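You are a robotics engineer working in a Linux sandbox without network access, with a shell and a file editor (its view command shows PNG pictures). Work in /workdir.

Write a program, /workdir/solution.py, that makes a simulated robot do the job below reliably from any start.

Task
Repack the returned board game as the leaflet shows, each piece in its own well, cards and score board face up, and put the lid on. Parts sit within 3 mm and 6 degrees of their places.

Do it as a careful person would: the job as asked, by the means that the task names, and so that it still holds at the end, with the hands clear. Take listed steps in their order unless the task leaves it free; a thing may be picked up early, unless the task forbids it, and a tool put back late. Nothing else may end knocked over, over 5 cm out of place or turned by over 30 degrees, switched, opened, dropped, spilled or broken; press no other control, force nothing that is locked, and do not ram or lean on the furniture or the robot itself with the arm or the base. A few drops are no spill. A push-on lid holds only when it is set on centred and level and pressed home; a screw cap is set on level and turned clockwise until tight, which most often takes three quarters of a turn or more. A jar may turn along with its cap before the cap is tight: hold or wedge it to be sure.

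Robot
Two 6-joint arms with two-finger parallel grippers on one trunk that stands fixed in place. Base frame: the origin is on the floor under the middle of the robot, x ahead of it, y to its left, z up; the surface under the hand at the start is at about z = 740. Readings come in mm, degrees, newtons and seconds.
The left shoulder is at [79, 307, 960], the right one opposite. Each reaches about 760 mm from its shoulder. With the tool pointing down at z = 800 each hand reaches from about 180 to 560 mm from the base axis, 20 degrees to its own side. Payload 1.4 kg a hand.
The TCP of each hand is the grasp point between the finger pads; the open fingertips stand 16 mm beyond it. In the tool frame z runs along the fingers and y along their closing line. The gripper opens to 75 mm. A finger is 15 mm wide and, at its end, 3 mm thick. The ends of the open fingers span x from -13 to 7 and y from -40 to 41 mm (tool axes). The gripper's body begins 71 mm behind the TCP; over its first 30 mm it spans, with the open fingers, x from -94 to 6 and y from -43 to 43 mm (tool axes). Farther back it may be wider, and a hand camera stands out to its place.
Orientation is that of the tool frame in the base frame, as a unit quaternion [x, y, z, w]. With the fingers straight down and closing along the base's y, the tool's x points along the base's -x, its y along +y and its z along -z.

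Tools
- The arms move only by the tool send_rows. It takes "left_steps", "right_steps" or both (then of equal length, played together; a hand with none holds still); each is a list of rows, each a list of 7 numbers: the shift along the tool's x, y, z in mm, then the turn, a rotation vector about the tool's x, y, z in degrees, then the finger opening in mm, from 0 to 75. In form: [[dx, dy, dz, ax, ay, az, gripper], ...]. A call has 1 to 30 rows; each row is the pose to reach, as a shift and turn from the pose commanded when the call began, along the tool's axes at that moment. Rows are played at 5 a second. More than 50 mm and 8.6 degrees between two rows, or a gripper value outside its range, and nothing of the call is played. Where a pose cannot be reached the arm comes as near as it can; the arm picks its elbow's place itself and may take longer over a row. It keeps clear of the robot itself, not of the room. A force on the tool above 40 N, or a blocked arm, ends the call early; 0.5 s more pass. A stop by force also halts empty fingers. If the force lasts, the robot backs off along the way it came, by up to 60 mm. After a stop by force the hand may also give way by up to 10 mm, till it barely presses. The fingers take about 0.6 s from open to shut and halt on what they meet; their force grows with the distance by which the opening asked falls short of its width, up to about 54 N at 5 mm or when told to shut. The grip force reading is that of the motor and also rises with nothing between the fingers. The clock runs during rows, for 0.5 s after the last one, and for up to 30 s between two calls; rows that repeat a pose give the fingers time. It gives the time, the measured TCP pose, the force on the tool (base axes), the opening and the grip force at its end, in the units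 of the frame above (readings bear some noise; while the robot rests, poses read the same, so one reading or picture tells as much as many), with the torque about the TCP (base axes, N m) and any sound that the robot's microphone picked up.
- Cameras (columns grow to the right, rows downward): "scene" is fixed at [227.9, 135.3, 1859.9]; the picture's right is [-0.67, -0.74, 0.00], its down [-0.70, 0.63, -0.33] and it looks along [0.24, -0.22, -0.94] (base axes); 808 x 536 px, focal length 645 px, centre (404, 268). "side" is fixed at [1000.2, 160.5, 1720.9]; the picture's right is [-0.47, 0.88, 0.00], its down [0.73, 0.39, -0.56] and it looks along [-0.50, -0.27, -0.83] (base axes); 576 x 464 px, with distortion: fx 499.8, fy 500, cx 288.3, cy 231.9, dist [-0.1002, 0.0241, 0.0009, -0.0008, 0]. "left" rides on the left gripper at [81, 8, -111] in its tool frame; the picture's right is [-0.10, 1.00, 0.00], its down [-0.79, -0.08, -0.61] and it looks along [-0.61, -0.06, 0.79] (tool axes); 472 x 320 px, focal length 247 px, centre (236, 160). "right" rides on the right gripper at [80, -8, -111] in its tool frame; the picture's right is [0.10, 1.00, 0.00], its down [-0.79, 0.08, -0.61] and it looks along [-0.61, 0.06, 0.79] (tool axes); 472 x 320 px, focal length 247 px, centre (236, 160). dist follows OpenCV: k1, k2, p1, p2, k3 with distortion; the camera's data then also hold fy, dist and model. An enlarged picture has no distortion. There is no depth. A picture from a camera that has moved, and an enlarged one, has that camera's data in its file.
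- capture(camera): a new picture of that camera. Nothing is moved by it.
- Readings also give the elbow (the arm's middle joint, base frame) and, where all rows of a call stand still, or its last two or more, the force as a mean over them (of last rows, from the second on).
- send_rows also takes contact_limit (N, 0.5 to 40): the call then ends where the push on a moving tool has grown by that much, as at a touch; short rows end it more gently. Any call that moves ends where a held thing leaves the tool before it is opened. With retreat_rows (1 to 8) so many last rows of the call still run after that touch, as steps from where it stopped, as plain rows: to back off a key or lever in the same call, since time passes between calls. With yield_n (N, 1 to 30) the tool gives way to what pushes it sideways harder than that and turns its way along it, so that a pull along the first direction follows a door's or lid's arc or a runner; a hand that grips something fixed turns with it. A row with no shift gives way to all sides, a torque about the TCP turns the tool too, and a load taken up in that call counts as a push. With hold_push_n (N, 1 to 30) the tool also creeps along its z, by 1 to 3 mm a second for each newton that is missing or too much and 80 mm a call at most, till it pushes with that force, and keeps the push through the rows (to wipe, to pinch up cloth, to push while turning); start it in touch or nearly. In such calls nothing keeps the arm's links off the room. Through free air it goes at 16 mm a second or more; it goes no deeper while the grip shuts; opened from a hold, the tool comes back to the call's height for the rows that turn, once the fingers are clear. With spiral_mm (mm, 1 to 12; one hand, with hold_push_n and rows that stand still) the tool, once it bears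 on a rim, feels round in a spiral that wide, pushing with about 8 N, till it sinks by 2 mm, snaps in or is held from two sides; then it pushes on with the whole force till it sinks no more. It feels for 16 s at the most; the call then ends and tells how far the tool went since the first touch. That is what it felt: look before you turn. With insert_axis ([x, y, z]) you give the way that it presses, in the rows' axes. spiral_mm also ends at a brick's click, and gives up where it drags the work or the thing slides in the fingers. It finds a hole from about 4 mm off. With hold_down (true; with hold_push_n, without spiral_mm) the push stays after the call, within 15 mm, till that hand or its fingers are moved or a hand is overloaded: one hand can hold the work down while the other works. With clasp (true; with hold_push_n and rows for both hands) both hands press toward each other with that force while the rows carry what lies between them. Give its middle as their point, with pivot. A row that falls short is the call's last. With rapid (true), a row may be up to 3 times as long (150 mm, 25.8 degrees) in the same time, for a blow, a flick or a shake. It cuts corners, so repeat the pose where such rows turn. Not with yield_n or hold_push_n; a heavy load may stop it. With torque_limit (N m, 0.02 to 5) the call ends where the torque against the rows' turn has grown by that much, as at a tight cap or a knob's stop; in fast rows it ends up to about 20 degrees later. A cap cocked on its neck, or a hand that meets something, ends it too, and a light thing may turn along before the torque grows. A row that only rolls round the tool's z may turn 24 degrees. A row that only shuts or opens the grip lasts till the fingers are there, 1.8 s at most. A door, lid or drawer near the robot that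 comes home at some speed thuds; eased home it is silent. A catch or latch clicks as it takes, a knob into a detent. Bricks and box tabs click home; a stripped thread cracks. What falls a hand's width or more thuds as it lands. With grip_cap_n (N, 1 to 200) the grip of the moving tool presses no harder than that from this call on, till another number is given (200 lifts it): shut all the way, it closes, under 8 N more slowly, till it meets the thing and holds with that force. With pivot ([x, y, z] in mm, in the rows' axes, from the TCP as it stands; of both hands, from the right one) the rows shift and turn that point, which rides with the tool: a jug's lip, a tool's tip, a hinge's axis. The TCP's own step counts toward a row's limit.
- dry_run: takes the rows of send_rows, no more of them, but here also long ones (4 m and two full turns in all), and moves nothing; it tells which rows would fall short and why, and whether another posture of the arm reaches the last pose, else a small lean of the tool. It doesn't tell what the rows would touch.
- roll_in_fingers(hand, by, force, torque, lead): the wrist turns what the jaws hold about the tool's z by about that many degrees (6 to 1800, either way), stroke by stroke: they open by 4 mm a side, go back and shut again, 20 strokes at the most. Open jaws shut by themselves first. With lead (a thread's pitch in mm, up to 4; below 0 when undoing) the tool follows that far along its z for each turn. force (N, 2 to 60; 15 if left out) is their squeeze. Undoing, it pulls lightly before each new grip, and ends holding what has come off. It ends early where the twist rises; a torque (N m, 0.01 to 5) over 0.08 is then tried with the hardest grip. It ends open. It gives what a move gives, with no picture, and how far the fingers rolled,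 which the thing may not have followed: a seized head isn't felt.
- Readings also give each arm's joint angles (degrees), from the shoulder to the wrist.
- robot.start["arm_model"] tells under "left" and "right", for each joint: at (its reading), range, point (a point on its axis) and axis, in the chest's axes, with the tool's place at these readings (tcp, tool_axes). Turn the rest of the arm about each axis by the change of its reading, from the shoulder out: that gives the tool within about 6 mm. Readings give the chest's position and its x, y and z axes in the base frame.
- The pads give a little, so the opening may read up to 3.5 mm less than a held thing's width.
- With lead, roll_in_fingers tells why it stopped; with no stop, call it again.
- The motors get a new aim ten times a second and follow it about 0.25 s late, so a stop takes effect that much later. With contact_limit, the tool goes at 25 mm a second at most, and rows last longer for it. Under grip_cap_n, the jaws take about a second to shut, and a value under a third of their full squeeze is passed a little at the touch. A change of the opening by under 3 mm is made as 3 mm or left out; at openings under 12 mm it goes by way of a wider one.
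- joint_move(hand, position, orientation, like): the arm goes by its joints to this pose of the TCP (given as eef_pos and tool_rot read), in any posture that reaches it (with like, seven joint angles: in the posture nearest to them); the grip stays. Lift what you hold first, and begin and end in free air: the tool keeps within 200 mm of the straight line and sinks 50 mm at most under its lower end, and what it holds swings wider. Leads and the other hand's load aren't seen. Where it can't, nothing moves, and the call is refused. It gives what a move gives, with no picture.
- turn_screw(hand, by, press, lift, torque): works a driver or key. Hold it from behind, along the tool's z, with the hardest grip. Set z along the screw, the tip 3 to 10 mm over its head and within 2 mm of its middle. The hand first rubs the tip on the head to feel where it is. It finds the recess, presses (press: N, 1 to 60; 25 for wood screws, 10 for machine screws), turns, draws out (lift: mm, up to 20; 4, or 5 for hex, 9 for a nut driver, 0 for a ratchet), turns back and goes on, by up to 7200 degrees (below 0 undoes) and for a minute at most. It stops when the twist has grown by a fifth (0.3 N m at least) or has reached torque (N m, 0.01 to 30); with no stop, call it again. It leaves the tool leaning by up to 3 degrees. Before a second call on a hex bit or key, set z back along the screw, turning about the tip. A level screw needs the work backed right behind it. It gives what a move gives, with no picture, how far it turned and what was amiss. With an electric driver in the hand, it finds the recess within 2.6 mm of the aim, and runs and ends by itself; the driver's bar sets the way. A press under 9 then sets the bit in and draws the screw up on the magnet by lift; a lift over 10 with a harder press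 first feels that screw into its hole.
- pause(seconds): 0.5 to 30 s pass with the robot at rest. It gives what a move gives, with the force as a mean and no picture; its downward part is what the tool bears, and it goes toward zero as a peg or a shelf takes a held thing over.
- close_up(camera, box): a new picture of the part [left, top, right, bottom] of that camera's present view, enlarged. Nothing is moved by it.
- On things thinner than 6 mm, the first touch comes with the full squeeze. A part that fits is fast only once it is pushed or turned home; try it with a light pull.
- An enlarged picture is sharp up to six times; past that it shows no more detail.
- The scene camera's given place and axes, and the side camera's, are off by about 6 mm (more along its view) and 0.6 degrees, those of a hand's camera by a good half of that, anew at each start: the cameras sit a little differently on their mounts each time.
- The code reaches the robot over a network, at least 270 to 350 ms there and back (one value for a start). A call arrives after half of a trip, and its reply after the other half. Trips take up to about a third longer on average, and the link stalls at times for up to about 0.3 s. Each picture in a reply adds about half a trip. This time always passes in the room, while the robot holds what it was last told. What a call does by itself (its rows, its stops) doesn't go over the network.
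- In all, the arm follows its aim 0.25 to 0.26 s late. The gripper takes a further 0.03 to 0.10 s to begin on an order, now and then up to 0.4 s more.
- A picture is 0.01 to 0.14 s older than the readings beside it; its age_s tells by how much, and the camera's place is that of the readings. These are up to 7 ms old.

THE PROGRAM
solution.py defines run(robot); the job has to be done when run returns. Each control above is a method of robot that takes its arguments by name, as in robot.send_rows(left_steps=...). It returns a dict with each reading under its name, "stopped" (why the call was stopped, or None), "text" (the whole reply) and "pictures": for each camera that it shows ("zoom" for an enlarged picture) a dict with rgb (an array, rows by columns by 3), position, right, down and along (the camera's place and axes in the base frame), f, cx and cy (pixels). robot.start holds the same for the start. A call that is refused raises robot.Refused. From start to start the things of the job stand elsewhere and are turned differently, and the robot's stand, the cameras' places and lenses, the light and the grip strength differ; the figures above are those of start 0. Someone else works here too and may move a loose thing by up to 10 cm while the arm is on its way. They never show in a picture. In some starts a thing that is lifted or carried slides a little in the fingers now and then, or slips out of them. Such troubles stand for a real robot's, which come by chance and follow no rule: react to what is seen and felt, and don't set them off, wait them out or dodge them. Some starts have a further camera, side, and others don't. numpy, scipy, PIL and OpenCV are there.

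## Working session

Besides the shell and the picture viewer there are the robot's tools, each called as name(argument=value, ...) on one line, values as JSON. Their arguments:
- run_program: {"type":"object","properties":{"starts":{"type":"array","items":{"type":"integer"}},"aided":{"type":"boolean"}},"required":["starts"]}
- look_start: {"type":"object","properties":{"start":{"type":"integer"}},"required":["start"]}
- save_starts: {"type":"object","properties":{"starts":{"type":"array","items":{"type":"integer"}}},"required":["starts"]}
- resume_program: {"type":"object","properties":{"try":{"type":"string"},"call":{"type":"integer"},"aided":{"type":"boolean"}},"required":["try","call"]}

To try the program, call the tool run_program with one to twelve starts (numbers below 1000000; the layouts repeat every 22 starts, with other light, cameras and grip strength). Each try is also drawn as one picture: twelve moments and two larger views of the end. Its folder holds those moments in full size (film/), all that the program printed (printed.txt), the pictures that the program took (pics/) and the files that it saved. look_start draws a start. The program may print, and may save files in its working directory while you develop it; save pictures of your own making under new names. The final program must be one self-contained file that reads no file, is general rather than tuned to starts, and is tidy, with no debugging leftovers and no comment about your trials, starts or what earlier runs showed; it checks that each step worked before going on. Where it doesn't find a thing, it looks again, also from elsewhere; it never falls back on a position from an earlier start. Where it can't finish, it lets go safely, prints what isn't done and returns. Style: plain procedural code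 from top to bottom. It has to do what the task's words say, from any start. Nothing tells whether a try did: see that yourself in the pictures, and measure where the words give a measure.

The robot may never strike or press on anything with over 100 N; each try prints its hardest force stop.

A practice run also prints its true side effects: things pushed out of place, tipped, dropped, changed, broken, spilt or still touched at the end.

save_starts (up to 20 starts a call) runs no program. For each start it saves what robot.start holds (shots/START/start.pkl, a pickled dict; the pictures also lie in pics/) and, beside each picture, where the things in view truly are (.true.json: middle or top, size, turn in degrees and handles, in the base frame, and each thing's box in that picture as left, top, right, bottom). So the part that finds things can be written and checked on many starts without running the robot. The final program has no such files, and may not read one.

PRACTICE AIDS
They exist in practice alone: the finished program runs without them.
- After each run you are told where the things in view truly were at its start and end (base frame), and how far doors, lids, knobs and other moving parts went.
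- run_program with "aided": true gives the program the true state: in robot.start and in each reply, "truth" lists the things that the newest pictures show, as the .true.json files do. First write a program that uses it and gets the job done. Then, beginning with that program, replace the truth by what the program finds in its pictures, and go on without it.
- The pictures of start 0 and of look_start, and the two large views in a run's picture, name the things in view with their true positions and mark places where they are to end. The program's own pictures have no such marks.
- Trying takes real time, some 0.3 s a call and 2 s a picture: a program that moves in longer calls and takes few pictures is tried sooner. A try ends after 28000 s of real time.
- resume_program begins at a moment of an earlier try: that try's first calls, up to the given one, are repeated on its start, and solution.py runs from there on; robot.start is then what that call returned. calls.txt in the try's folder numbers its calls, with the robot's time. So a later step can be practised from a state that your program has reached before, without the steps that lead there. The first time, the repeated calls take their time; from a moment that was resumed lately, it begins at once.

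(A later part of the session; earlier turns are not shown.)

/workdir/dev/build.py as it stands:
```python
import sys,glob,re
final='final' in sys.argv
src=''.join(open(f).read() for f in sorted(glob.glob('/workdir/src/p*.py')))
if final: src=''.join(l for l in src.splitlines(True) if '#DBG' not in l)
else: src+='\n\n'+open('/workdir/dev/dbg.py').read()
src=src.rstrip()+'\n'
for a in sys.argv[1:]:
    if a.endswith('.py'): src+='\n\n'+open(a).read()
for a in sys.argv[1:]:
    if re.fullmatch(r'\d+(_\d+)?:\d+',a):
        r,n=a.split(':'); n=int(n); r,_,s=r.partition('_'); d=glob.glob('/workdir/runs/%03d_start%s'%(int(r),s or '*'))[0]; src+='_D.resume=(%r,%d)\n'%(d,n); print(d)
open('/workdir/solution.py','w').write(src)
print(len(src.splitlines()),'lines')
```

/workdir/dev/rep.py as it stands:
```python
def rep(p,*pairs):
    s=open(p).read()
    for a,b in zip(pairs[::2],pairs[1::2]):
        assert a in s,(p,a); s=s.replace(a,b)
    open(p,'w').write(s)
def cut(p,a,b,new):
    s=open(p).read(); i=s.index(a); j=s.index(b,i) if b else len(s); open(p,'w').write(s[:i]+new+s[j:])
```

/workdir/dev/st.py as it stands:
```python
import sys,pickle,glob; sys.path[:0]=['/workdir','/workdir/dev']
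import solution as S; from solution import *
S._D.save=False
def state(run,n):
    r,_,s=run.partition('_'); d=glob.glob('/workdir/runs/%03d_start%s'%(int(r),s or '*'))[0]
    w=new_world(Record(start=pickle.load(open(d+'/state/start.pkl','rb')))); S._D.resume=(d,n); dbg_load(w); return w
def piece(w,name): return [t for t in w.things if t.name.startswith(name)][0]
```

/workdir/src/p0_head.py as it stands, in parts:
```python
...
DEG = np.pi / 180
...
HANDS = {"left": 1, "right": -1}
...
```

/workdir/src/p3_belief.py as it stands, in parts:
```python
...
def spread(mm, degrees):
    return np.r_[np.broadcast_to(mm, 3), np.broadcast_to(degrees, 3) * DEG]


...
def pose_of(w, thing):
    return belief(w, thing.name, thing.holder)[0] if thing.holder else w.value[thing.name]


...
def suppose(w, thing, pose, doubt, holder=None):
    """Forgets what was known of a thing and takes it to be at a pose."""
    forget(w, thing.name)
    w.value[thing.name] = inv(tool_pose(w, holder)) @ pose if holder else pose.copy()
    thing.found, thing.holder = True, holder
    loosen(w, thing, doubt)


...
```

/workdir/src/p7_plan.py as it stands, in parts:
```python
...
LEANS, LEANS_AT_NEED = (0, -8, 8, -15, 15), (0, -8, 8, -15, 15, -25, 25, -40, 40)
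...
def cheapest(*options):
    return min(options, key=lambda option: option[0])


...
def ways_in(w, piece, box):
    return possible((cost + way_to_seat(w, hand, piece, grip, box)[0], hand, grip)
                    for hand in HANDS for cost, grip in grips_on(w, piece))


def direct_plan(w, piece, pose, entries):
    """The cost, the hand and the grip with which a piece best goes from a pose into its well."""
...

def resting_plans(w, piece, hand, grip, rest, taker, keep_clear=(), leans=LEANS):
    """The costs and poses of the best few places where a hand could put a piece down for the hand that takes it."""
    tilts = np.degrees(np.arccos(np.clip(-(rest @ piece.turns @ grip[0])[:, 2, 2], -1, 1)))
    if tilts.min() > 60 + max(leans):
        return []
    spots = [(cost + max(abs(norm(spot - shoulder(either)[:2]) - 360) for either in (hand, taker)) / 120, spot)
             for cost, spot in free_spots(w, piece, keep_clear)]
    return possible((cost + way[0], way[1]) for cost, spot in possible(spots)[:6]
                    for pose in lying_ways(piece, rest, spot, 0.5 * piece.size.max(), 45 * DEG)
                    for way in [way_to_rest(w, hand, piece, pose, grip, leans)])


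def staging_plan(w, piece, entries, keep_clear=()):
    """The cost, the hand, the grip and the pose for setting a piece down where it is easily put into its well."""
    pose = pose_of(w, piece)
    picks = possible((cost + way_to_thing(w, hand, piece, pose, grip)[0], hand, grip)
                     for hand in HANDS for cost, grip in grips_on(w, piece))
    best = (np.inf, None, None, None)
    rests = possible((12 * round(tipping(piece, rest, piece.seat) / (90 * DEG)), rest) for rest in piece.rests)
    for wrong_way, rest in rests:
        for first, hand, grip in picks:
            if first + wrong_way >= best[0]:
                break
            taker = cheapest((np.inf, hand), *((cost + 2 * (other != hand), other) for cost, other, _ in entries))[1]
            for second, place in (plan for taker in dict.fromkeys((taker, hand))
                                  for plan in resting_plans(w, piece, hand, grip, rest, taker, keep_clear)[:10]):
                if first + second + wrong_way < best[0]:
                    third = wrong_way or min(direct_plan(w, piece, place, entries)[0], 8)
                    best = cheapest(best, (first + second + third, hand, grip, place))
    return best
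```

```bash
cd /workdir; cat > dev/e.py <<'EOF'
from rep import *
rep('src/p7_plan.py',
'''def resting_plans(w, piece, hand, grip, rest, taker, keep_clear=(), leans=LEANS):
    """The costs and poses of the best few places where a hand could put a piece down for the hand that takes it."""
    tilts = np.degrees(np.arccos(np.clip(-(rest @ piece.turns @ grip[0])[:, 2, 2], -1, 1)))
    if tilts.min() > 60 + max(leans):
        return []
''','''def can_rest(piece, rest, grip, leans=LEANS):
    """Whether a grip leaves the hand above the mat when the piece rests in a certain way."""
    return -(rest @ piece.turns @ grip[0])[:, 2, 2].min() > np.cos((60 + max(leans)) * DEG)


def resting_plans(w, piece, hand, grip, rest, taker, keep_clear=(), leans=LEANS):
    """The costs and poses of the best few places where a hand could put a piece down for the hand that takes it."""
    if not can_rest(piece, rest, grip, leans):
        return []
''',
'''    for wrong_way, rest in rests:
        for first, hand, grip in picks:
''','''    for wrong_way, rest in rests:
        # A piece that is to rest the wrong way up has to be taken next by a grip that can turn it over.
        turning = [(0, hand, grip) for hand in HANDS for grip in piece.grips
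                   if any(cost < wrong_way and can_rest(piece, better, grip) for cost, better in rests)]
        onward, count = (turning, None) if wrong_way else (entries, 10)
        for first, hand, grip in picks:
''',
'''            taker = cheapest((np.inf, hand), *((cost + 2 * (other != hand), other) for cost, other, _ in entries))[1]
''','''            taker = cheapest((np.inf, hand), *((cost + 2 * (other != hand), other) for cost, other, _ in onward))[1]
''',
'''rest, taker, keep_clear)[:10]):''','''rest, taker, keep_clear)[:count]):''',
'''third = wrong_way or min(direct_plan(w, piece, place, entries)[0], 8)''',
'''third = wrong_way + min(direct_plan(w, piece, place, onward)[0], 8)''')
EOF
python dev/e.py; python dev/build.py; cat > dev/o11.py <<'EOF'
from st import *
import time
w=state('72_168',605); p=piece(w,'red pawn')
for k in range(4):
    t=time.time()
    entries=ways_in(w,p,pose_of(w,w.box))
    c,h,g,pl=staging_plan(w,p,entries)
    print(round(c,1),h,np.degrees(np.arccos(-g[0][2,2])).round(),pl[:3,3].round(),np.degrees(np.arccos(pl[2,2])).round(),round(time.time()-t,1), 'direct', direct_plan(w,p,pose_of(w,p),entries)[0])
    suppose(w,p,pl,spread(1,1))
EOF
cd dev; python o11.py
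```

```text
2676 lines
12.3 left 96.0 [410. 240. 748.] 96.0 2.0 direct inf
3.3 left 67.0 [410. 240. 756.] 0.0 0.2 direct inf
0.0 left 0.0 [410. 240. 756.] 0.0 0.2 direct 0.0004178882190593036
0.0 left 0.0 [410. 240. 756.] 0.0 0.2 direct 0.0004178882190593036
```

```bash
cd /workdir; cat src/p3_belief.py
```

```text
# ---------------------------------------------------------------- what is known
# One Kalman filter holds the errors of the arms and the cameras and the poses of the things.

OFFSET_SPREAD = np.array([1, 1, 1, 3, 3, 3]) * DEG
SAG = np.array([0, 0.07, 0.07, 0.7, 0.7, 0.3]) * DEG
LASH = np.array([0.15, 0.06, 0.03, 0.05, 0.09, 0.05]) * DEG
PLAY_SPREAD = np.array([0.11, 0.08, 0.08, 0.13, 0.13, 0.13]) * DEG


def spread(mm, degrees):
    return np.r_[np.broadcast_to(mm, 3), np.broadcast_to(degrees, 3) * DEG]


def flat_spread(mm, degrees):
    """The doubt about a thing that lies on the table."""
    return spread((mm, mm, 0.2), (0.1, 0.1, degrees))


def add_unknown(w, name, value, doubt):
    w.value[name], w.index[name] = value, slice(len(w.cov), len(w.cov) + 6)
    w.cov = block_diag(w.cov, np.diag(doubt ** 2))


def picture_pose(picture):
    pose = shift(*picture["position"])
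    axes = np.stack([picture["right"], picture["down"], picture["along"]], 1)
    pose[:3, :3] = Rotation.from_matrix(axes).as_matrix()
    return pose


def read_pose(reply, hand):
    pose = shift(*reply[hand + "_eef_pos"])
    pose[:3, :3] = Rotation.from_quat(reply[hand + "_tool_rot"]).as_matrix()
    return pose


def new_world(robot):
    w = Record(robot=robot, value={}, index={}, cov=np.zeros((0, 0)), arms={}, casts={}, tints={}, box=new_box(),
               lid=new_lid(), pieces=new_pieces(), leaflet=None, overview=None, work_yaw=None,
               calibrated=False, clasped=False)
    w.things = [w.box, w.lid] + w.pieces
    w.box.edges, w.box.kinds = box_edges(w.pieces)
    w.box.marks = [(block(2 * (BOX_X - WALL), 2 * (BOX_Y - WALL), 0) + (0, 0, INSERT_TOP), "grey")]
    pictures = robot.start["pictures"]
    for hand in HANDS:
        pose = read_pose(robot.start, hand)
        mount = inv(pose) @ picture_pose(pictures[hand])
        w.arms[hand] = Record(command=pose, joints=joints_for(hand, pose), mount=mount, opening=75.0,
                              width=robot.start[hand + "_gripper_width"], lead=np.zeros(6), extra=np.zeros(6),
                              parked=False)
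        add_unknown(w, hand + " offset", np.zeros(6), OFFSET_SPREAD)
        add_unknown(w, hand + " sag", SAG.copy(), 0.6 * SAG + 1e-6)
        add_unknown(w, hand + " lash", LASH.copy(), np.full(6, 0.06 * DEG))
        add_unknown(w, hand + " base", shift(*shoulder(hand)), spread(4, 0.5))
        add_unknown(w, hand + " play", np.zeros(6), PLAY_SPREAD)
        add_unknown(w, hand + " bend", np.zeros(6), np.zeros(6))
        add_unknown(w, hand, mount, spread(4, 0.4))
    add_unknown(w, "scene", picture_pose(pictures["scene"]), spread((5, 5, 8), 0.6))
    for thing in w.things:
        add_unknown(w, thing.name, np.eye(4), np.ones(6))
    w.first_cov = w.cov.copy()
    return w


def note_joints(w, hand, joints):
    """Takes in a new reading; the more a joint has turned, the less is known of its play."""
    arm, at = w.arms[hand], w.index[hand + " play"]
    keep = 0.97 * np.exp(-np.abs(joints - arm.joints) / (0.8 * DEG))
    arm.lead = np.clip(arm.lead + (joints - arm.joints) / (0.2 * DEG), -1, 1)
    arm.joints = joints
    w.value[hand + " play"] *= keep
    w.cov[at] *= keep[:, None]
    w.cov[:, at] *= keep
    w.cov[at, at] += np.diag((1 - keep ** 2) * PLAY_SPREAD ** 2)


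def joint_error(w, hand, joints):
    return w.value[hand + " offset"] + w.value[hand + " sag"] * weight_torques(hand, joints)


def tool_belief(w, hand):
    """The tool's true pose, and how it changes with the unknowns."""
    read, lead = w.arms[hand].joints, w.arms[hand].lead
    loose = w.value[hand + " play"] + w.value[hand + " bend"] - w.value[hand + " lash"] * lead
    poses = link_poses(hand, read + joint_error(w, hand, read) + loose)
    by_joint = np.stack([adjoint(inv(poses[-1]) @ pose)[:, 3 + axis] for pose, axis in zip(poses, JOINT_AXES)], 1)
    by_joint *= joint_signs(hand)
    slope = np.zeros((6, len(w.cov)))
    for name in (" offset", " play", " bend"):
        slope[:, w.index[hand + name]] = by_joint
    slope[:, w.index[hand + " sag"]] = by_joint * weight_torques(hand, read)
    slope[:, w.index[hand + " lash"]] = -by_joint * lead
    from_base = shift(*-shoulder(hand)) @ poses[-1]
    slope[:, w.index[hand + " base"]] = adjoint(inv(from_base))
    return w.value[hand + " base"] @ from_base, slope


def belief(w, name, holder):
    """The pose of a camera or thing, which may ride on a hand, and how it changes with the unknowns."""
    base, slope = tool_belief(w, holder) if holder else (np.eye(4), np.zeros((6, len(w.cov))))
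    if name is None:
        return base, slope
    slope = adjoint(inv(w.value[name])) @ slope
    slope[:, w.index[name]] += np.eye(6)
    return base @ w.value[name], slope


def tool_pose(w, hand):
    return tool_belief(w, hand)[0]


def camera_belief(w, camera):
    return belief(w, camera, camera if camera in HANDS else None)


def pose_of(w, thing):
    return belief(w, thing.name, thing.holder)[0] if thing.holder else w.value[thing.name]


def loosen(w, thing, doubt):
    """Adds doubt about a thing's pose: along the base's axes, or about the pads along the axes of its holder."""
    pose, at = w.value[thing.name], w.index[thing.name]
    inward = adjoint(inv(pose) @ shift(*(PAD if thing.holder else pose[:3, 3])))
    inward[5] *= 0.01 if thing.round else 1
    w.cov[at, at] += inward @ np.diag(doubt ** 2) @ inward.T


def forget(w, name, doubt=np.zeros(6)):
    at = w.index[name]
    w.cov[at] = w.cov[:, at] = 0
    w.cov[at, at] = np.diag(doubt ** 2)


def suppose(w, thing, pose, doubt, holder=None):
    """Forgets what was known of a thing and takes it to be at a pose."""
    forget(w, thing.name)
    w.value[thing.name] = inv(tool_pose(w, holder)) @ pose if holder else pose.copy()
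    thing.found, thing.holder = True, holder
    loosen(w, thing, doubt)


def learn(w, slope, prior, step, information):
    """Takes in a fitted step of a relative pose, with the information that the picture gave on it."""
    weight = inv(prior)
    gain = w.cov @ slope.T
    change = gain @ weight @ step
    w.cov -= gain @ (weight - weight @ inv(information + weight) @ weight) @ gain.T
    w.cov = (w.cov + w.cov.T) / 2
    for name, at in w.index.items():
        value = w.value[name]
        w.value[name] = value + change[at] if value.ndim == 1 else value @ as_pose(change[at])
```

```bash
cd /workdir; ls runs | tail -20; grep -n "CI\|look\|TROUBLE" runs/073_*/log.txt | head -60 | cut -c1-260
```

```text
071_start158
071_start159
071_start160
071_start161
071_start162
071_start163
071_start164
072_start165
072_start166
072_start167
072_start168
072_start169
072_start170
072_start171
072_start172
072_start173
072_start174
072_start175
072_start176
073_start166
5:   CI [ 2.3  0.6 57.9] -> [-1.  -0.4  1.3] want [ -0.02   4.85   6.23 -11.08   0.    -0.02] got [  0.06   4.64   6.36 -10.9    0.13   0.12] play [ 0.   -0.01 -0.01 -0.05 -0.02  0.  ] t=656/217
7:   CI [-1.4 -0.4 19.1] -> [-0.5  0.5  0.4] want [-0.03  2.47  0.64 -3.1   0.   -0.03] got [-0.15  2.39  0.77 -3.17  0.01  0.03] play [-0.    0.05  0.03 -0.08 -0.05  0.  ] t=659/218
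18:   CI [ 3.  -2.5 34.7] -> [ 0.3 -0.8  0.1] want [ 0.21  0.85  6.42 -7.28  0.    0.21] got [ 0.27  1.29  5.69 -6.75  0.18  0.41] play [-0.02 -0.    0.03  0.05 -0.03 -0.05] t=675/226
20:   CI [ 0.9 -1.4  6.5] -> [ 0.9 -1.4  2.1] want [ 0.02 -0.    1.53 -1.53 -0.    0.02] got [ 0.02  0.13  0.9  -1.05  0.1  -0.08] play [-0.06 -0.01  0.04  0.15 -0.04 -0.02] t=678/227
21:   CI [ 0.9 -1.4  2.1] -> [-0.  -1.2  1.1] want [ 0.01 -0.31  1.07 -0.76 -0.    0.01] got [ 0.1  -0.06  0.27 -0.16  0.15  0.1 ] play [-0.06 -0.01  0.01  0.04 -0.03 -0.01] t=679/227
22:   CI [-0.  -1.2  1.1] -> [ 0.1 -0.6  0.5] want [-0.07 -0.18  0.62 -0.44  0.   -0.07] got [-0.17 -0.05  0.19 -0.1  -0.1  -0.28] play [-0.05 -0.01  0.01  0.03 -0.03 -0.01] t=680/228
25:  look [-0.19  0.29  0.52] [-1.49 -0.28  2.6 ] [ 5.  -8.1 -1.5]
26:   CI [ 0.3 -1.5  0.1] -> [ 0.2 -0.5 -0.7] want [-0.07 -0.39  0.77 -0.38  0.   -0.07] got [-0.02 -0.44  0.8  -0.51  0.19 -0.02] play [-0.05  0.08  0.06  0.12 -0.12 -0.08] t=682/229
29:  look [-0.23  0.29  0.49] [-2.28 -0.89  3.54] [-1.4  1.2 -1.9]
30:   CI [ 0.9 -2.3  1.1] -> [ 0.3 -0.7 -0.3] want [-0.05 -0.6   1.38 -0.79  0.   -0.05] got [-0.03 -0.55  1.15 -0.69  0.12 -0.04] play [-0.06  0.08  0.06  0.13 -0.14 -0.1 ] t=684/230
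33:  look [-0.23  0.24  0.47] [-2.45 -1.07  3.86] [-1.3  0.7 -2.2]
34:   CI [ 1.1 -2.4  4.9] -> [ 0.2 -0.9  1.5] want [-0.04 -0.37  1.85 -1.48  0.   -0.04] got [ 0.03 -0.54  1.6  -1.21  0.07 -0.09] play [-0.06  0.07  0.05  0.12 -0.15 -0.12] t=687/231
35:   CI [ 0.2 -0.9  5.5] -> [0.7 0.1 2.7] want [-0.03  0.19  0.93 -1.13  0.   -0.03] got [ 0.09 -0.05  0.85 -0.88  0.46  0.09] play [-0.05  0.03  0.01  0.03 -0.13 -0.1 ] t=688/232
38:  look [-0.01  0.67  0.34] [-2.55 -1.16  0.99] [ 3.3 -6.2  9.1]
39:   CI [ 1.2 -2.6 -1.5] -> [ 1.9 -2.4 -0.6] want [-0.05 -0.89  1.34 -0.45 -0.   -0.05] got [ 0.   -0.64  0.6  -0.54  0.28  0.08] play [-0.01 -0.09 -0.03  0.09 -0.03 -0.08] t=691/234
40:   CI [ 1.9 -2.4 -0.6] -> [-0.4 -2.1  0.3] want [ 0.04 -0.87  1.52 -0.64  0.    0.04] got [ 0.22 -0.49  0.67 -0.18  0.    0.09] play [-0.01 -0.04 -0.01  0.05 -0.02 -0.07] t=692/234
41:   CI [-0.4 -2.1  0.3] -> [ 0.2 -1.8  0.6] want [-0.17 -0.4   0.84 -0.43 -0.   -0.17] got [-0.17 -0.01 -0.04  0.06 -0.   -0.17] play [-0.01 -0.02 -0.01  0.04 -0.02 -0.06] t=693/235
44:  look [0.14 0.71 0.29] [-2.96 -1.54  3.27] [ 5.5 -8.5 -2. ]
45:   CI [ 1.6 -2.9  0.8] -> [ 0.1 -0.6 -0.9] want [-0.03 -0.85  1.81 -0.95 -0.   -0.03] got [ 0.04 -0.45  1.03 -0.43  0.12  0.04] play [-0.1   0.11  0.04  0.02 -0.05 -0.04] t=696/236
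48:  look [0.01 0.65 0.29] [-2.22 -1.09  2.76] [ 5.8 -9.1 -0.8]
49:   CI [ 1.1 -2.2  0.3] -> [-0.4 -0.2 -0.7] want [-0.03 -0.65  1.31 -0.66 -0.   -0.03] got [ 0.05 -0.62  1.2  -0.58  0.1  -0.01] play [-0.12  0.11  0.04  0.02 -0.04 -0.04] t=697/237
52:  look [0.09 0.52 0.26] [-1.81 -0.72  2.95] [ 5.9 -9.6 -1.8]
53:   CI [ 0.7 -1.8  4. ] -> [ 0.5 -1.5  2.1] want [-0.03 -0.21  1.34 -1.13 -0.   -0.03] got [ 0.04 -0.5   1.19 -1.14  0.18  0.05] play [-0.14  0.09  0.03  0.04 -0.04 -0.05] t=700/239
54:   CI [ 0.5 -1.5  6.1] -> [0.5 0.2 2.8] want [-0.03  0.09  1.28 -1.37 -0.   -0.03] got [ 0.05 -0.04  0.95 -0.85  0.41 -0.07] play [-0.13  0.05  0.01  0.01 -0.03 -0.04] t=702/240
57:  look [0.36 1.13 0.02] [-2.95 -0.66  1.19] [ 2.1 -4.2  7.9]
58:   CI [-0.3 -3.2 -1.3] -> [-0.5 -1.1 -1.8] want [-0.23 -0.8   1.22 -0.42 -0.   -0.23] got [-0.3  -0.85  1.25 -0.72  0.   -0.56] play [-0.07 -0.09 -0.05  0.05  0.   -0.03] t=704/242
59:   CI [-0.5 -1.1 -1.8] -> [-1.4  0.9 -0.5] want [-0.13 -0.32  0.18  0.14 -0.   -0.13] got [-0.06 -0.5   0.6   0.11  0.09 -0.18] play [-0.05 -0.03 -0.01  0.02  0.   -0.02] t=705/242
60:   CI [-1.4  0.9 -0.5] -> [ 0.4 -0.5  1.6] want [-0.09  0.37 -0.81  0.44 -0.   -0.09] got [-0.12  0.36 -0.87  0.51 -0.   -0.12] play [-0.04 -0.02 -0.    0.02  0.   -0.01] t=706/243
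63:  look [ 0.43  1.01 -0.57] [-1.59 -2.54  4.57] [-5.3  7.5  0.5]
64:   CI [ 1.6 -1.8  2.1] -> [ 0.2 -1.5  1.8] want [ 0.05 -0.48  1.41 -0.93  0.    0.05] got [ 0.23 -0.63  0.92 -0.67  0.11  0.09] play [-0.09  0.   -0.01 -0.01 -0.03 -0.03] t=708/244
65:   CI [ 0.2 -1.5  1.8] -> [-0.3 -0.2  0.3] want [-0.07 -0.23  0.86 -0.64 -0.   -0.07] got [-0.01 -0.    0.36 -0.15  0.1  -0.01] play [-0.06  0.   -0.   -0.   -0.02 -0.03] t=710/244
68:  look [ 0.41  1.   -0.6 ] [-1.08 -2.21  3.53] [ 5.4 -8.  -1.5]
69:   CI [ 1.3 -1.3  1. ] -> [ 0.6 -1.8  1. ] want [ 0.04 -0.4   1.01 -0.61  0.    0.04] got [ 0.18 -0.46  0.68 -0.61  0.15  0.04] play [-0.15  0.11  0.05  0.01 -0.03 -0.03] t=712/245
70:   CI [ 0.6 -1.8  1. ] -> [-0.1 -0.6  0.1] want [-0.06 -0.41  1.01 -0.6  -0.   -0.06] got [-0.06 -0.14  0.51 -0.22 -0.06 -0.05] play [-0.12  0.06  0.02  0.01 -0.02 -0.02] t=713/246
73:  look [ 0.5   0.97 -0.73] [-2.07 -1.61  3.73] [ 4.  -7.2 -1.5]
74:   CI [ 0.7 -2.3  4.7] -> [ 0.3 -1.2  2.4] want [-0.07 -0.24  1.58 -1.34 -0.   -0.07] got [-0.01 -0.4   1.09 -0.94  0.16  0.01] play [-0.11  0.1   0.04  0.01 -0.05 -0.02] t=716/247
75:   CI [ 0.3 -1.1  6.4] -> [1.  0.1 3.4] want [-0.03  0.23  1.09 -1.32 -0.   -0.03] got [ 0.01  0.14  0.71 -0.79  0.41  0.01] play [-0.11  0.06  0.01  0.   -0.04 -0.02] t=718/249
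78:  look [ 0.94  1.35 -0.92] [-2.83 -1.91  1.24] [ 2.6 -5.5  8.3]
79:   CI [ 2.9 -2.5 -1.2] -> [-0.2 -2.2 -1.6] want [ 0.13 -1.07  1.73 -0.66  0.    0.13] got [ 0.32 -0.79  1.13 -0.69  0.2   0.43] play [-0.06 -0.06 -0.04  0.01  0.01 -0.02] t=720/250
80:   CI [-0.2 -2.2 -1.6] -> [ 0.5 -1.8  1.5] want [-0.16 -0.58  0.73 -0.15 -0.   -0.16] got [-0.16 -0.37 -0.    0.32  0.1  -0.16] play [-0.04 -0.02 -0.01  0.01  0.01 -0.01] t=721/251
81:   CI [ 0.5 -1.8  1.5] -> [-0.2 -0.7  0.6] want [-0.06 -0.34  1.   -0.66 -0.   -0.06] got [-0.   -0.21  0.59 -0.38 -0.   -0.13] play [-0.03 -0.01 -0.01  0.    0.01 -0.01] t=722/251
84:  look [ 0.9   1.49 -0.82] [-2.41 -0.44  3.53] [ 5.4 -9.1 -2.6]
85:   CI [ 1.4 -2.1  1. ] -> [ 0.1 -0.5 -0.4] want [ 0.01 -0.58  1.35 -0.77  0.    0.01] got [ 0.09 -0.51  1.09 -0.67  0.11  0.06] play [-0.11  0.11  0.03 -0.02 -0.03  0.04] t=724/253
88:  look [ 0.98  1.42 -0.82] [-2.51 -0.43  3.62] [ 0.4 -0.8 -2.1]
89:   CI [ 1.4 -2.2  1.1] -> [ 0.3 -0.5 -0.2] want [ 0.01 -0.59  1.4  -0.8   0.    0.01] got [ 0.02 -0.52  1.04 -0.61  0.12 -0.06] play [-0.15  0.08  0.02  0.01 -0.02  0.01] t=726/254
92:  look [ 1.05  1.43 -0.84] [-2.78 -0.35  3.8 ] [-0.5  0.9 -1.6]
93:   CI [ 1.3 -2.5  4.8] -> [-0.2 -0.   0.9] want [-0.01 -0.33  1.78 -1.45 -0.   -0.01] got [ 0.02 -0.49  1.61 -1.16  0.13 -0.01] play [-0.18  0.07  0.03  0.02 -0.    0.01] t=729/255
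94:   CI [-0.2  0.   4.9] -> [-0.4  0.1  3.5] want [-0.    0.44  0.33 -0.77 -0.   -0.  ] got [ 0.03  0.17  0.22 -0.29  0.05 -0.09] play [-0.17  0.03  0.    0.   -0.    0.01] t=731/256
97:  look [ 1.25  1.62 -0.95] [-2.88  0.27  1.06] [-1.   3.1  7.4]
98:   CI [-0.2 -2.9 -1.4] -> [ 0.2 -1.8 -1.2] want [-0.21 -0.72  1.03 -0.31 -0.01 -0.21] got [-0.24 -0.56  0.57 -0.37  0.16 -0.29] play [-0.15 -0.11 -0.06  0.03  0.02  0.01] t=733/258
99:   CI [ 0.2 -1.8 -1.2] -> [ 0.2 -2.   1.9] want [-0.76  0.65 -1.89  2.35 -1.75 -0.73] got [-0.67  0.72 -2.15  2.38 -1.58 -0.76] play [-0.11 -0.05 -0.03  0.02  0.02  0.  ] t=734/259
100:   CI [ 0.2 -2.   1.9] -> [-0.4  0.1 -0. ] want [-0.11 -0.31  1.05 -0.73 -0.   -0.11] got [-0.08 -0.04  0.53 -0.14  0.04 -0.19] play [-0.05 -0.02 -0.    0.    0.    0.  ] t=736/259
103:  look [ 0.46 -0.14 -1.54] [-1.2   0.36  1.57] [ 2.8 -6.5 -2.6]
104:   CI [-0.3 -1.2 -0.9] -> [-0.1  1.1 -2. ] want [-0.11 -0.3   0.35 -0.05 -0.   -0.11] got [-0.16 -0.41  0.77 -0.41  0.1  -0.09] play [-0.04  0.08  0.03 -0.02 -0.08 -0.01] t=738/260
105:   CI [-0.1  1.1 -2. ] -> [ 0.7 -1.6  1.2] want [ 0.06  0.1  -0.67  0.56  0.    0.06] got [ 0.18  0.15 -0.9   0.5   0.01  0.18] play [-0.03  0.05  0.01 -0.01 -0.07 -0.01] t=739/261
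106:   CI [ 0.7 -1.6  1.2] -> [ 0.7 -1.5  1.5] want [-0.03 -0.37  0.98 -0.61 -0.   -0.03] got [ 0.    0.08 -0.13  0.15  0.05  0.  ] play [-0.03  0.04  0.   -0.01 -0.06 -0.01] t=740/261
109:  look [ 0.55 -0.13 -1.41] [-2.84 -1.96  4.75] [ 1.2 -1.4  0.1]
110:   CI [ 2.  -2.8  2.3] -> [ 0.4 -1.   0.4] want [ 0.02 -0.76  1.97 -1.22  0.    0.02] got [ 0.1  -0.61  1.32 -0.81  0.09  0.04] play [-0.09  0.04  0.01  0.02 -0.07 -0.01] t=742/262
111:   CI [ 0.4 -1.   0.4] -> [ 0.6 -1.2  0.8] want [-0.02 -0.25  0.56 -0.32 -0.   -0.02] got [-0.02  0.04 -0.16  0.13 -0.   -0.02] play [-0.08  0.02  0.    0.01 -0.06 -0.01] t=744/263
112:   CI [ 0.6 -1.2  0.8] -> [ 0.7 -1.2  0.9] want [-0.01 -0.29  0.74 -0.46 -0.   -0.01] got [-0.02  0.03 -0.05  0.03 -0.   -0.02] play [-0.07  0.02  0.    0.   -0.06 -0.01] t=745/263
```

```bash
cd /workdir; sed -n 18,60p runs/073_start166/log.txt | cut -c1-230; cat dev/dbg.py; head -60 runs/073_start166/calls.txt | tail -5; wc -l runs/073_start166/calls.txt
```

```text
   CI [ 3.  -2.5 34.7] -> [ 0.3 -0.8  0.1] want [ 0.21  0.85  6.42 -7.28  0.    0.21] got [ 0.27  1.29  5.69 -6.75  0.18  0.41] play [-0.02 -0.    0.03  0.05 -0.03 -0.05] t=675/226
  fit 9 left box f304 n357 share 0.87 step [ 0.41 -1.34 -0.16] [-0.14 -0.16 -0.09] chi 1.7 
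   CI [ 0.9 -1.4  6.5] -> [ 0.9 -1.4  2.1] want [ 0.02 -0.    1.53 -1.53 -0.    0.02] got [ 0.02  0.13  0.9  -1.05  0.1  -0.08] play [-0.06 -0.01  0.04  0.15 -0.04 -0.02] t=678/227
   CI [ 0.9 -1.4  2.1] -> [-0.  -1.2  1.1] want [ 0.01 -0.31  1.07 -0.76 -0.    0.01] got [ 0.1  -0.06  0.27 -0.16  0.15  0.1 ] play [-0.06 -0.01  0.01  0.04 -0.03 -0.01] t=679/227
   CI [-0.  -1.2  1.1] -> [ 0.1 -0.6  0.5] want [-0.07 -0.18  0.62 -0.44  0.   -0.07] got [-0.17 -0.05  0.19 -0.1  -0.1  -0.28] play [-0.05 -0.01  0.01  0.03 -0.03 -0.01] t=680/228
  fit 10 left red pawn f675 n78 share 0.94 step [0.15 0.06 0.3 ] [ 0.19 -0.39  0.  ] chi 0.7 
  fit 11 left box f675 n111 share 0.98 step [ 0.95 -1.04  0.77] [-0.19 -0.33  0.08] chi 2.3 
  look [-0.19  0.29  0.52] [-1.49 -0.28  2.6 ] [ 5.  -8.1 -1.5]
   CI [ 0.3 -1.5  0.1] -> [ 0.2 -0.5 -0.7] want [-0.07 -0.39  0.77 -0.38  0.   -0.07] got [-0.02 -0.44  0.8  -0.51  0.19 -0.02] play [-0.05  0.08  0.06  0.12 -0.12 -0.08] t=682/229
  fit 12 left red pawn f672 n77 share 0.95 step [0.09 0.05 0.17] [0.17 0.05 0.  ] chi 0.3 
  fit 13 left box f672 n114 share 0.96 step [ 0.75 -0.86  0.54] [-0.15 -0.24  0.04] chi 1.8 
  look [-0.23  0.29  0.49] [-2.28 -0.89  3.54] [-1.4  1.2 -1.9]
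   CI [ 0.9 -2.3  1.1] -> [ 0.3 -0.7 -0.3] want [-0.05 -0.6   1.38 -0.79  0.   -0.05] got [-0.03 -0.55  1.15 -0.69  0.12 -0.04] play [-0.06  0.08  0.06  0.13 -0.14 -0.1 ] t=684/230
  fit 14 left red pawn f671 n77 share 0.95 step [0.08 0.02 0.11] [ 0.03  0.04 -0.  ] chi 0.2 
  fit 15 left box f671 n114 share 0.96 step [ 0.71 -0.9   0.48] [-0.16 -0.21  0.03] chi 1.6 
  look [-0.23  0.24  0.47] [-2.45 -1.07  3.86] [-1.3  0.7 -2.2]
   CI [ 1.1 -2.4  4.9] -> [ 0.2 -0.9  1.5] want [-0.04 -0.37  1.85 -1.48  0.   -0.04] got [ 0.03 -0.54  1.6  -1.21  0.07 -0.09] play [-0.06  0.07  0.05  0.12 -0.15 -0.12] t=687/231
   CI [ 0.2 -0.9  5.5] -> [0.7 0.1 2.7] want [-0.03  0.19  0.93 -1.13  0.   -0.03] got [ 0.09 -0.05  0.85 -0.88  0.46  0.09] play [-0.05  0.03  0.01  0.03 -0.13 -0.1 ] t=688/232
  fit 16 left red pawn f670 n77 share 0.97 step [ 0.01 -0.01  0.09] [-0.03  0.15 -0.  ] chi 0.2 
  fit 17 left box f670 n113 share 0.97 step [ 0.61  0.01 -1.16] [0.01 0.09 0.13] chi 2.0 
  look [-0.01  0.67  0.34] [-2.55 -1.16  0.99] [ 3.3 -6.2  9.1]
   CI [ 1.2 -2.6 -1.5] -> [ 1.9 -2.4 -0.6] want [-0.05 -0.89  1.34 -0.45 -0.   -0.05] got [ 0.   -0.64  0.6  -0.54  0.28  0.08] play [-0.01 -0.09 -0.03  0.09 -0.03 -0.08] t=691/234
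   CI [ 1.9 -2.4 -0.6] -> [-0.4 -2.1  0.3] want [ 0.04 -0.87  1.52 -0.64  0.    0.04] got [ 0.22 -0.49  0.67 -0.18  0.    0.09] play [-0.01 -0.04 -0.01  0.05 -0.02 -0.07] t=692/234
   CI [-0.4 -2.1  0.3] -> [ 0.2 -1.8  0.6] want [-0.17 -0.4   0.84 -0.43 -0.   -0.17] got [-0.17 -0.01 -0.04  0.06 -0.   -0.17] play [-0.01 -0.02 -0.01  0.04 -0.02 -0.06] t=693/235
  fit 18 left red pawn f670 n77 share 0.97 step [0.03 0.   0.03] [-0.02  0.12 -0.  ] chi 0.2 
  fit 19 left box f670 n111 share 0.97 step [-0.29 -1.1   1.16] [-0.18 -0.21 -0.12] chi 2.5 
  look [0.14 0.71 0.29] [-2.96 -1.54  3.27] [ 5.5 -8.5 -2. ]
   CI [ 1.6 -2.9  0.8] -> [ 0.1 -0.6 -0.9] want [-0.03 -0.85  1.81 -0.95 -0.   -0.03] got [ 0.04 -0.45  1.03 -0.43  0.12  0.04] play [-0.1   0.11  0.04  0.02 -0.05 -0.04] t=696/236
  fit 20 left red pawn f671 n77 share 0.97 step [0.03 0.   0.07] [-0.05  0.01 -0.  ] chi 0.1 
  fit 21 left box f671 n113 share 0.97 step [ 0.06 -0.71  0.76] [-0.13 -0.11 -0.03] chi 1.5 
  look [0.01 0.65 0.29] [-2.22 -1.09  2.76] [ 5.8 -9.1 -0.8]
   CI [ 1.1 -2.2  0.3] -> [-0.4 -0.2 -0.7] want [-0.03 -0.65  1.31 -0.66 -0.   -0.03] got [ 0.05 -0.62  1.2  -0.58  0.1  -0.01] play [-0.12  0.11  0.04  0.02 -0.04 -0.04] t=697/237
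  fit 22 left red pawn f671 n77 share 0.94 step [ 0.05 -0.01  0.1 ] [-0.16  0.06 -0.  ] chi 0.2 
  fit 23 left box f671 n110 share 0.98 step [ 0.07 -0.76  0.59] [-0.13 -0.12 -0.04] chi 1.4 
  look [0.09 0.52 0.26] [-1.81 -0.72  2.95] [ 5.9 -9.6 -1.8]
   CI [ 0.7 -1.8  4. ] -> [ 0.5 -1.5  2.1] want [-0.03 -0.21  1.34 -1.13 -0.   -0.03] got [ 0.04 -0.5   1.19 -1.14  0.18  0.05] play [-0.14  0.09  0.03  0.04 -0.04 -0.05] t=700/239
   CI [ 0.5 -1.5  6.1] -> [0.5 0.2 2.8] want [-0.03  0.09  1.28 -1.37 -0.   -0.03] got [ 0.05 -0.04  0.95 -0.85  0.41 -0.07] play [-0.13  0.05  0.01  0.01 -0.03 -0.04] t=702/240
  fit 24 left red pawn f670 n77 share 0.97 step [0.01 0.01 0.04] [0.08 0.1  0.  ] chi 0.2 
  fit 25 left box f670 n110 share 0.97 step [ 0.54  0.64 -1.25] [0.09 0.14 0.13] chi 2.2 
  look [0.36 1.13 0.02] [-2.95 -0.66  1.19] [ 2.1 -4.2  7.9]
   CI [-0.3 -3.2 -1.3] -> [-0.5 -1.1 -1.8] want [-0.23 -0.8   1.22 -0.42 -0.   -0.23] got [-0.3  -0.85  1.25 -0.72  0.   -0.56] play [-0.07 -0.09 -0.05  0.05  0.   -0.03] t=704/242
   CI [-0.5 -1.1 -1.8] -> [-1.4  0.9 -0.5] want [-0.13 -0.32  0.18  0.14 -0.   -0.13] got [-0.06 -0.5   0.6   0.11  0.09 -0.18] play [-0.05 -0.03 -0.01  0.02  0.   -0.02] t=705/242
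   CI [-1.4  0.9 -0.5] -> [ 0.4 -0.5  1.6] want [-0.09  0.37 -0.81  0.44 -0.   -0.09] got [-0.12  0.36 -0.87  0.51 -0.   -0.12] play [-0.04 -0.02 -0.    0.02  0.   -0.01] t=706/243
import os as _os, pickle as _pickle, time as _time
_D=Record(n=0,log=None,save=True,last=None,keep=True,t0=_time.time())
np.set_printoptions(precision=2,suppress=True,linewidth=200)
def dbg(*a):
    if _D.log is None: _D.log=open('log.txt','w') if _D.save else open('/dev/null','w')
    print(*a,*(['t=%.0f/%.0f'%(getattr(_D,'clock',0),_time.time()-_D.t0)] if a and str(a[0]).isupper() else []),file=_D.log,flush=True)
def dbg_fit(w,view,thing,L):
    if L['need']==np.inf and _D.save: return
    _D.n+=1; _D.last=L
    st=as_step(inv(L['expected'])@L['pose']); R=L['world'][:3,:3]
    dbg('  fit',_D.n,view.camera,thing.name,'f%d n%d share %.2f'%(view.f,len(L['points']),L['share']),'step',R@st[:3],R@st[3:]/DEG,'chi %.1f'%np.sqrt(st@inv(L['prior'])@st),'' if L['share']>=L['need'] else 'REJECT')
    im=np.clip(view.rgb[...,::-1],0,255).astype(np.uint8).copy()
    for u,e,c in zip(project(view,carry(L['pose'],L['points'])),L['errors'],L['clear']):
        cv2.circle(im,(int(u[0]*4-2),int(u[1]*4-2)),3,(0,255,0) if abs(e)<L['tolerance'] and c>.3 else (255,0,255),-1,cv2.LINE_AA,2)
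    cv2.putText(im,'%d %s %.2f'%(_D.n,thing.name,L['share']),(4,16),0,.55,(255,255,255),1,cv2.LINE_AA)
    _D.im=im
    if _D.save:
        _os.makedirs('dbg',exist_ok=True); cv2.imwrite('dbg/%04d.jpg'%_D.n,im,[1,85])
        if _D.keep: _pickle.dump(dict(view=Record(**{**view.__dict__,'rgb':np.round(view.rgb).astype(np.uint8)}),name=thing.name,pose=L['pose'],expected=L['expected'],prior=L['prior'],outlines=L['outlines'],camera=L['camera'],solids=L['solids'],share=L['share'],held=thing.holder,width={h:a.width for h,a in w.arms.items()},mount=w.value.get(view.camera)),open('dbg/%04d.pkl'%_D.n,'wb'))
def dbg_play(w,paths,reply):
    for h in paths:
        e=as_step(inv(w.arms[h].command)@read_pose(reply,h))
        bad=reply['stopped'] or [k for k in reply if 'out of reach' in k]
        if bad or norm(reply[h+'_wrist_force'])>14: dbg('  play',h,'t=%.0f'%reply['clock'],'err',w.arms[h].command[:3,:3]@e[:3],'F',reply[h+'_wrist_force'],bad or '')
    _D.clock=reply['clock']
    if _D.save:
        with open('joints.txt','a') as f:
            for h in paths: print(_D.calls,h,len(paths[h]),*np.round(commanded_joints(w,h)/DEG,3),*np.round(w.arms[h].joints/DEG,3),*reply[h+'_wrist_force'],*np.round(tool_pose(w,h)[:3,3],2),file=f)
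def dbg_state(w):
    for h in HANDS: dbg(h,'off',w.value[h+' offset']/DEG,'base',as_step(shift(*-shoulder(h))@w.value[h+' base'])/spread(1,1),'mount',w.value[h][:3,3],'given',w.arms[h].mount[:3,3])
    for t in w.things: dbg('   ',t.name,t.found and (pose_of(w,t)[:3,3],round(yaw_of(pose_of(w,t))/DEG,1),round(pose_of(w,t)[2,2],2)),'packed' if t.packed else '')
    dbg('leaflet',w.leaflet and (w.leaflet[0][:3,3],yaw_of(w.leaflet[0])/DEG,w.leaflet[1]))

_D.resume=None
class _Count:
    def __init__(s,robot):
        s._r=robot; s._n=0; s.start=robot.start; s.Refused=robot.Refused
        if _D.resume: s._n=_D.resume[1]; s.start=_pickle.load(open(_D.resume[0]+'/state/start.pkl','rb'))
        _os.makedirs('state',exist_ok=True); _pickle.dump({k:v for k,v in s.start.items()},open('state/start.pkl','wb'))
    def __getattr__(s,k):
        f=getattr(s._r,k)
        def g(**kw):
            s._n+=1; _D.calls=s._n
            r=f(**kw)
            for key in r:
                if 'sound' in key or 'heard' in key: dbg('  sound',key,r[key])
            return r
        return g
_STATIC=('parts','marks','solids','rests','turns','grips','seat','rim','size','edges','kinds','round')
def dbg_save(w):
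    d={k:v for k,v in w.__dict__.items() if k not in ('robot','box','lid','pieces','things')}
    th=[{k:v for k,v in t.__dict__.items() if k not in _STATIC} for t in w.things]
    _pickle.dump((d,th),open('state/%04d.pkl'%w.robot._n,'wb')); dbg('== state',w.robot._n)
def dbg_load(w):
    if not _D.resume: return True
    d,th=_pickle.load(open('%s/state/%04d.pkl'%_D.resume,'rb')); w.__dict__.update(d)
    for t,x in zip(w.things,th): t.__dict__.update(x)
    for h in HANDS:
        if h+' bend' not in w.value: add_unknown(w,h+' bend',np.zeros(6),np.zeros(6))
    return False
56 113.2 s close_up
57 115.5 s send_rows
58 115.9 s close_up
59 119.6 s send_rows
60 120.7 s joint_move
927 runs/073_start166/calls.txt
```

```bash
cd /workdir; sed -n 1,140p src/p4_sight.py
```

```text
# ---------------------------------------------------------------- pictures

# Hue and its tolerance in degrees, and the saturations between which a colour comes to count.
COLOURS = {"red": (-10, 22, 0.2, 0.4), "orange": (-58, 16, 0.15, 0.35), "yellow": (-85, 13, 0.3, 0.55),
           "tan": (-68, 24, 0.1, 0.22), "green": (-147, 22, 0.4, 0.56), "teal": (160, 26, 0.15, 0.3),
           "blue": (136, 24, 0.2, 0.4), "purple": (61, 32, 0.07, 0.2)}
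MAT_FROM_WHITE = np.array([-0.21, -0.16])
# How red, green and blue change outwards across each kind of edge of the box.
BOX_CUES = np.array([[0.5, 0.5, 0], [-0.8, 0, 0.3], [-0.8, 0, 0.3], [0.7, 0.3, -0.6], [0.7, 0.3, -0.8]])


def chroma(rgb):
    logs = np.log(rgb + 8)
    return logs[..., ::2] - logs[..., 1:2]


def likeness(view, rgb, colour):
    """How much each pixel looks like a colour, from 0 to 1."""
    from_mat = chroma(rgb) - view.tint
    tone = from_mat + MAT_FROM_WHITE
    saturation, level = norm(tone, axis=-1), rgb[..., 1] / view.level
    if colour == "mat":
        # Shade may make it yellower.
        return ramp(np.hypot(from_mat[..., 0], np.maximum(from_mat[..., 1], 0.55 * from_mat[..., 1])), 0.2, 0.11)
    if colour == "mint":
        pale = ramp(norm(tone - 1.4 * MAT_FROM_WHITE, axis=-1), 0.26, 0.18) * ramp(level, 1.1, 1.22)
        return np.maximum(pale, likeness(view, rgb, "green"))
    if colour == "white":
        return ramp(saturation, 0.24, 0.16) * ramp(level, 1.05, 1.3)
    if colour == "grey":
        return ramp(saturation, 0.22, 0.14) * ramp(level, 0.2, 0.35)
    if colour == "dark":
        return ramp(saturation, 0.4, 0.25) * ramp(level, 0.75, 0.55) * ramp(norm(from_mat, axis=-1), 0.08, 0.16)
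    hue, tolerance, faint, clear = COLOURS[colour]
    off = np.abs(wrapped(np.arctan2(tone[..., 1], tone[..., 0]) - hue * DEG)) / DEG
    return ramp(saturation, faint, clear) * ramp(off, 1.4 * tolerance, 0.8 * tolerance)


def plain_view(picture):
    rgb = cv2.GaussianBlur(np.asarray(picture["rgb"], np.float32), (0, 0), 0.7)
    return Record(rgb=rgb, f=picture["f"], centre=np.array([picture["cx"], picture["cy"]]),
                  size=np.array(rgb.shape[1::-1]), joints=None)


def usual_tint(picture):
    """The commonest tint on the table: that of the mat, with the camera's own cast."""
    view, grid = plain_view(picture), np.meshgrid(np.arange(250, 700, 8), np.arange(-500, 500, 8), [TABLE])
    pixels = project(view, carry(inv(picture_pose(picture)), np.stack(grid, -1).reshape(-1, 3)))
    rgb = sample(view, pixels[None])[0]
    tones = chroma(rgb[in_sight(view, pixels, [], 1) & (rgb[:, 1] > 50)])
    alike = norm(tones[::20, None] - tones, axis=2) < 0.08
    return np.median(tones[alike[alike.sum(1).argmax()]], 0)


def new_view(w, camera, picture):
    """A picture with the tint and the brightness of the mat in it, against which all colours are judged."""
    view = plain_view(picture)
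    view.camera = camera
    if camera in HANDS:
        joints = joints_for(camera, picture_pose(picture) @ inv(w.arms[camera].mount))
        view.joints = joints if np.isfinite(joints).all() else w.arms[camera].joints
        note_joints(w, camera, view.joints)
    if camera not in w.casts:
        w.casts[camera] = usual_tint(w.robot.start["pictures"][camera])
    view.tint, view.level, spots = w.casts[camera], 125.0, view.rgb[::4, ::4]
    mat = spots[(likeness(view, spots, "mat") > 0.33) & (spots[..., 1] > 50)]
    if mat.size > 0.15 * spots.size:
        w.tints[camera] = np.median(chroma(mat), 0), np.median(mat[:, 1])
    view.tint, view.level = w.tints.get(camera, (view.tint, view.level))
    return view


def take_view(w, camera):
    return new_view(w, camera, w.robot.capture(camera=camera)["pictures"][camera])


def project(view, points):
    """Pixels of points given in the camera's frame."""
    return view.centre + view.f * points[..., :2] / np.maximum(points[..., 2:], 5)


def take_close_view(w, camera, points, margin):
    """An enlarged picture of the points and a margin in mm around them."""
    first = w.robot.start["pictures"][camera]
    size = np.array(first["rgb"].shape[1::-1])
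    local = carry(inv(camera_belief(w, camera)[0]), points)
    pixels = project(Record(f=first["f"], centre=np.array([first["cx"], first["cy"]])), local)
    low, high = np.clip(pixels.min(0), 0, size), np.clip(pixels.max(0), 0, size)
    share = max(1 / 6, ((high - low + 2 * margin * first["f"] / max(local[:, 2].mean(), 50)) / size).max())
    if share > 0.85:
        return take_view(w, camera)
    corner = np.clip((low + high - share * size) / 2, 0, size * (1 - share))
    reply = w.robot.close_up(camera=camera, box=np.r_[corner, corner + share * size].tolist())
    return new_view(w, camera, reply["pictures"]["zoom"])


def view_of(w, camera, thing, margin=8.0):
    return take_close_view(w, camera, carry(pose_of(w, thing), np.vstack([p for p, _ in thing.parts])), margin)


def sample(view, pixels):
    flat = (pixels.reshape(len(pixels), -1, 2) - 0.5).astype(np.float32)
    rgb = cv2.remap(view.rgb, flat, None, cv2.INTER_LINEAR, borderMode=cv2.BORDER_REPLICATE)
    return rgb.reshape(pixels.shape[:-1] + (3,))


def hull(pixels):
    """The indices of the corners of a convex outline, and the outward normals of its sides."""
    order = cv2.convexHull(pixels.astype(np.float32), returnPoints=False).ravel()
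    sides = np.roll(pixels[order], -1, 0) - pixels[order]
    return order, sides[:, ::-1] * (1, -1) / (norm(sides, axis=1)[:, None] + 1e-9)


def outside(pixels, outline):
    """How far pixels lie outside the convex outline of other pixels; below 0 inside it."""
    order, normals = hull(outline)
    return (pixels @ normals.T - (outline[order] * normals).sum(1)).max(-1)


def hand_outlines(w, view):
    """The outlines of the hands and arms that may hide something in a picture."""
    to_camera = inv(camera_belief(w, view.camera)[0])
    outlines = []
    for hand, arm in w.arms.items():
        if hand == view.camera or not (arm.parked or view.camera in HANDS):
            pieces = hand_pieces(arm.width)
            if hand != view.camera:
                links = inv(tool_at(hand, arm.joints)) @ link_poses(hand, arm.joints)
                pieces += [block(140, 120, 220) + (-56, 0, -210), block(100, 40, 40) + (50, 0, -118),
                           carry(links[1], block(80, 100, 330) + (0, 0, 132)),
                           carry(links[2], block(320, 80, 90) + (122, 0, 50))]
            outlines += [project(view, carry(to_camera @ tool_pose(w, hand), piece)) for piece in pieces]
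    return outlines


def in_sight(view, pixels, outlines, margin):
    free = ((pixels > margin) & (pixels < view.size - margin)).all(-1)
    for outline in outlines:
        free &= outside(pixels, outline) > margin
    return free
```

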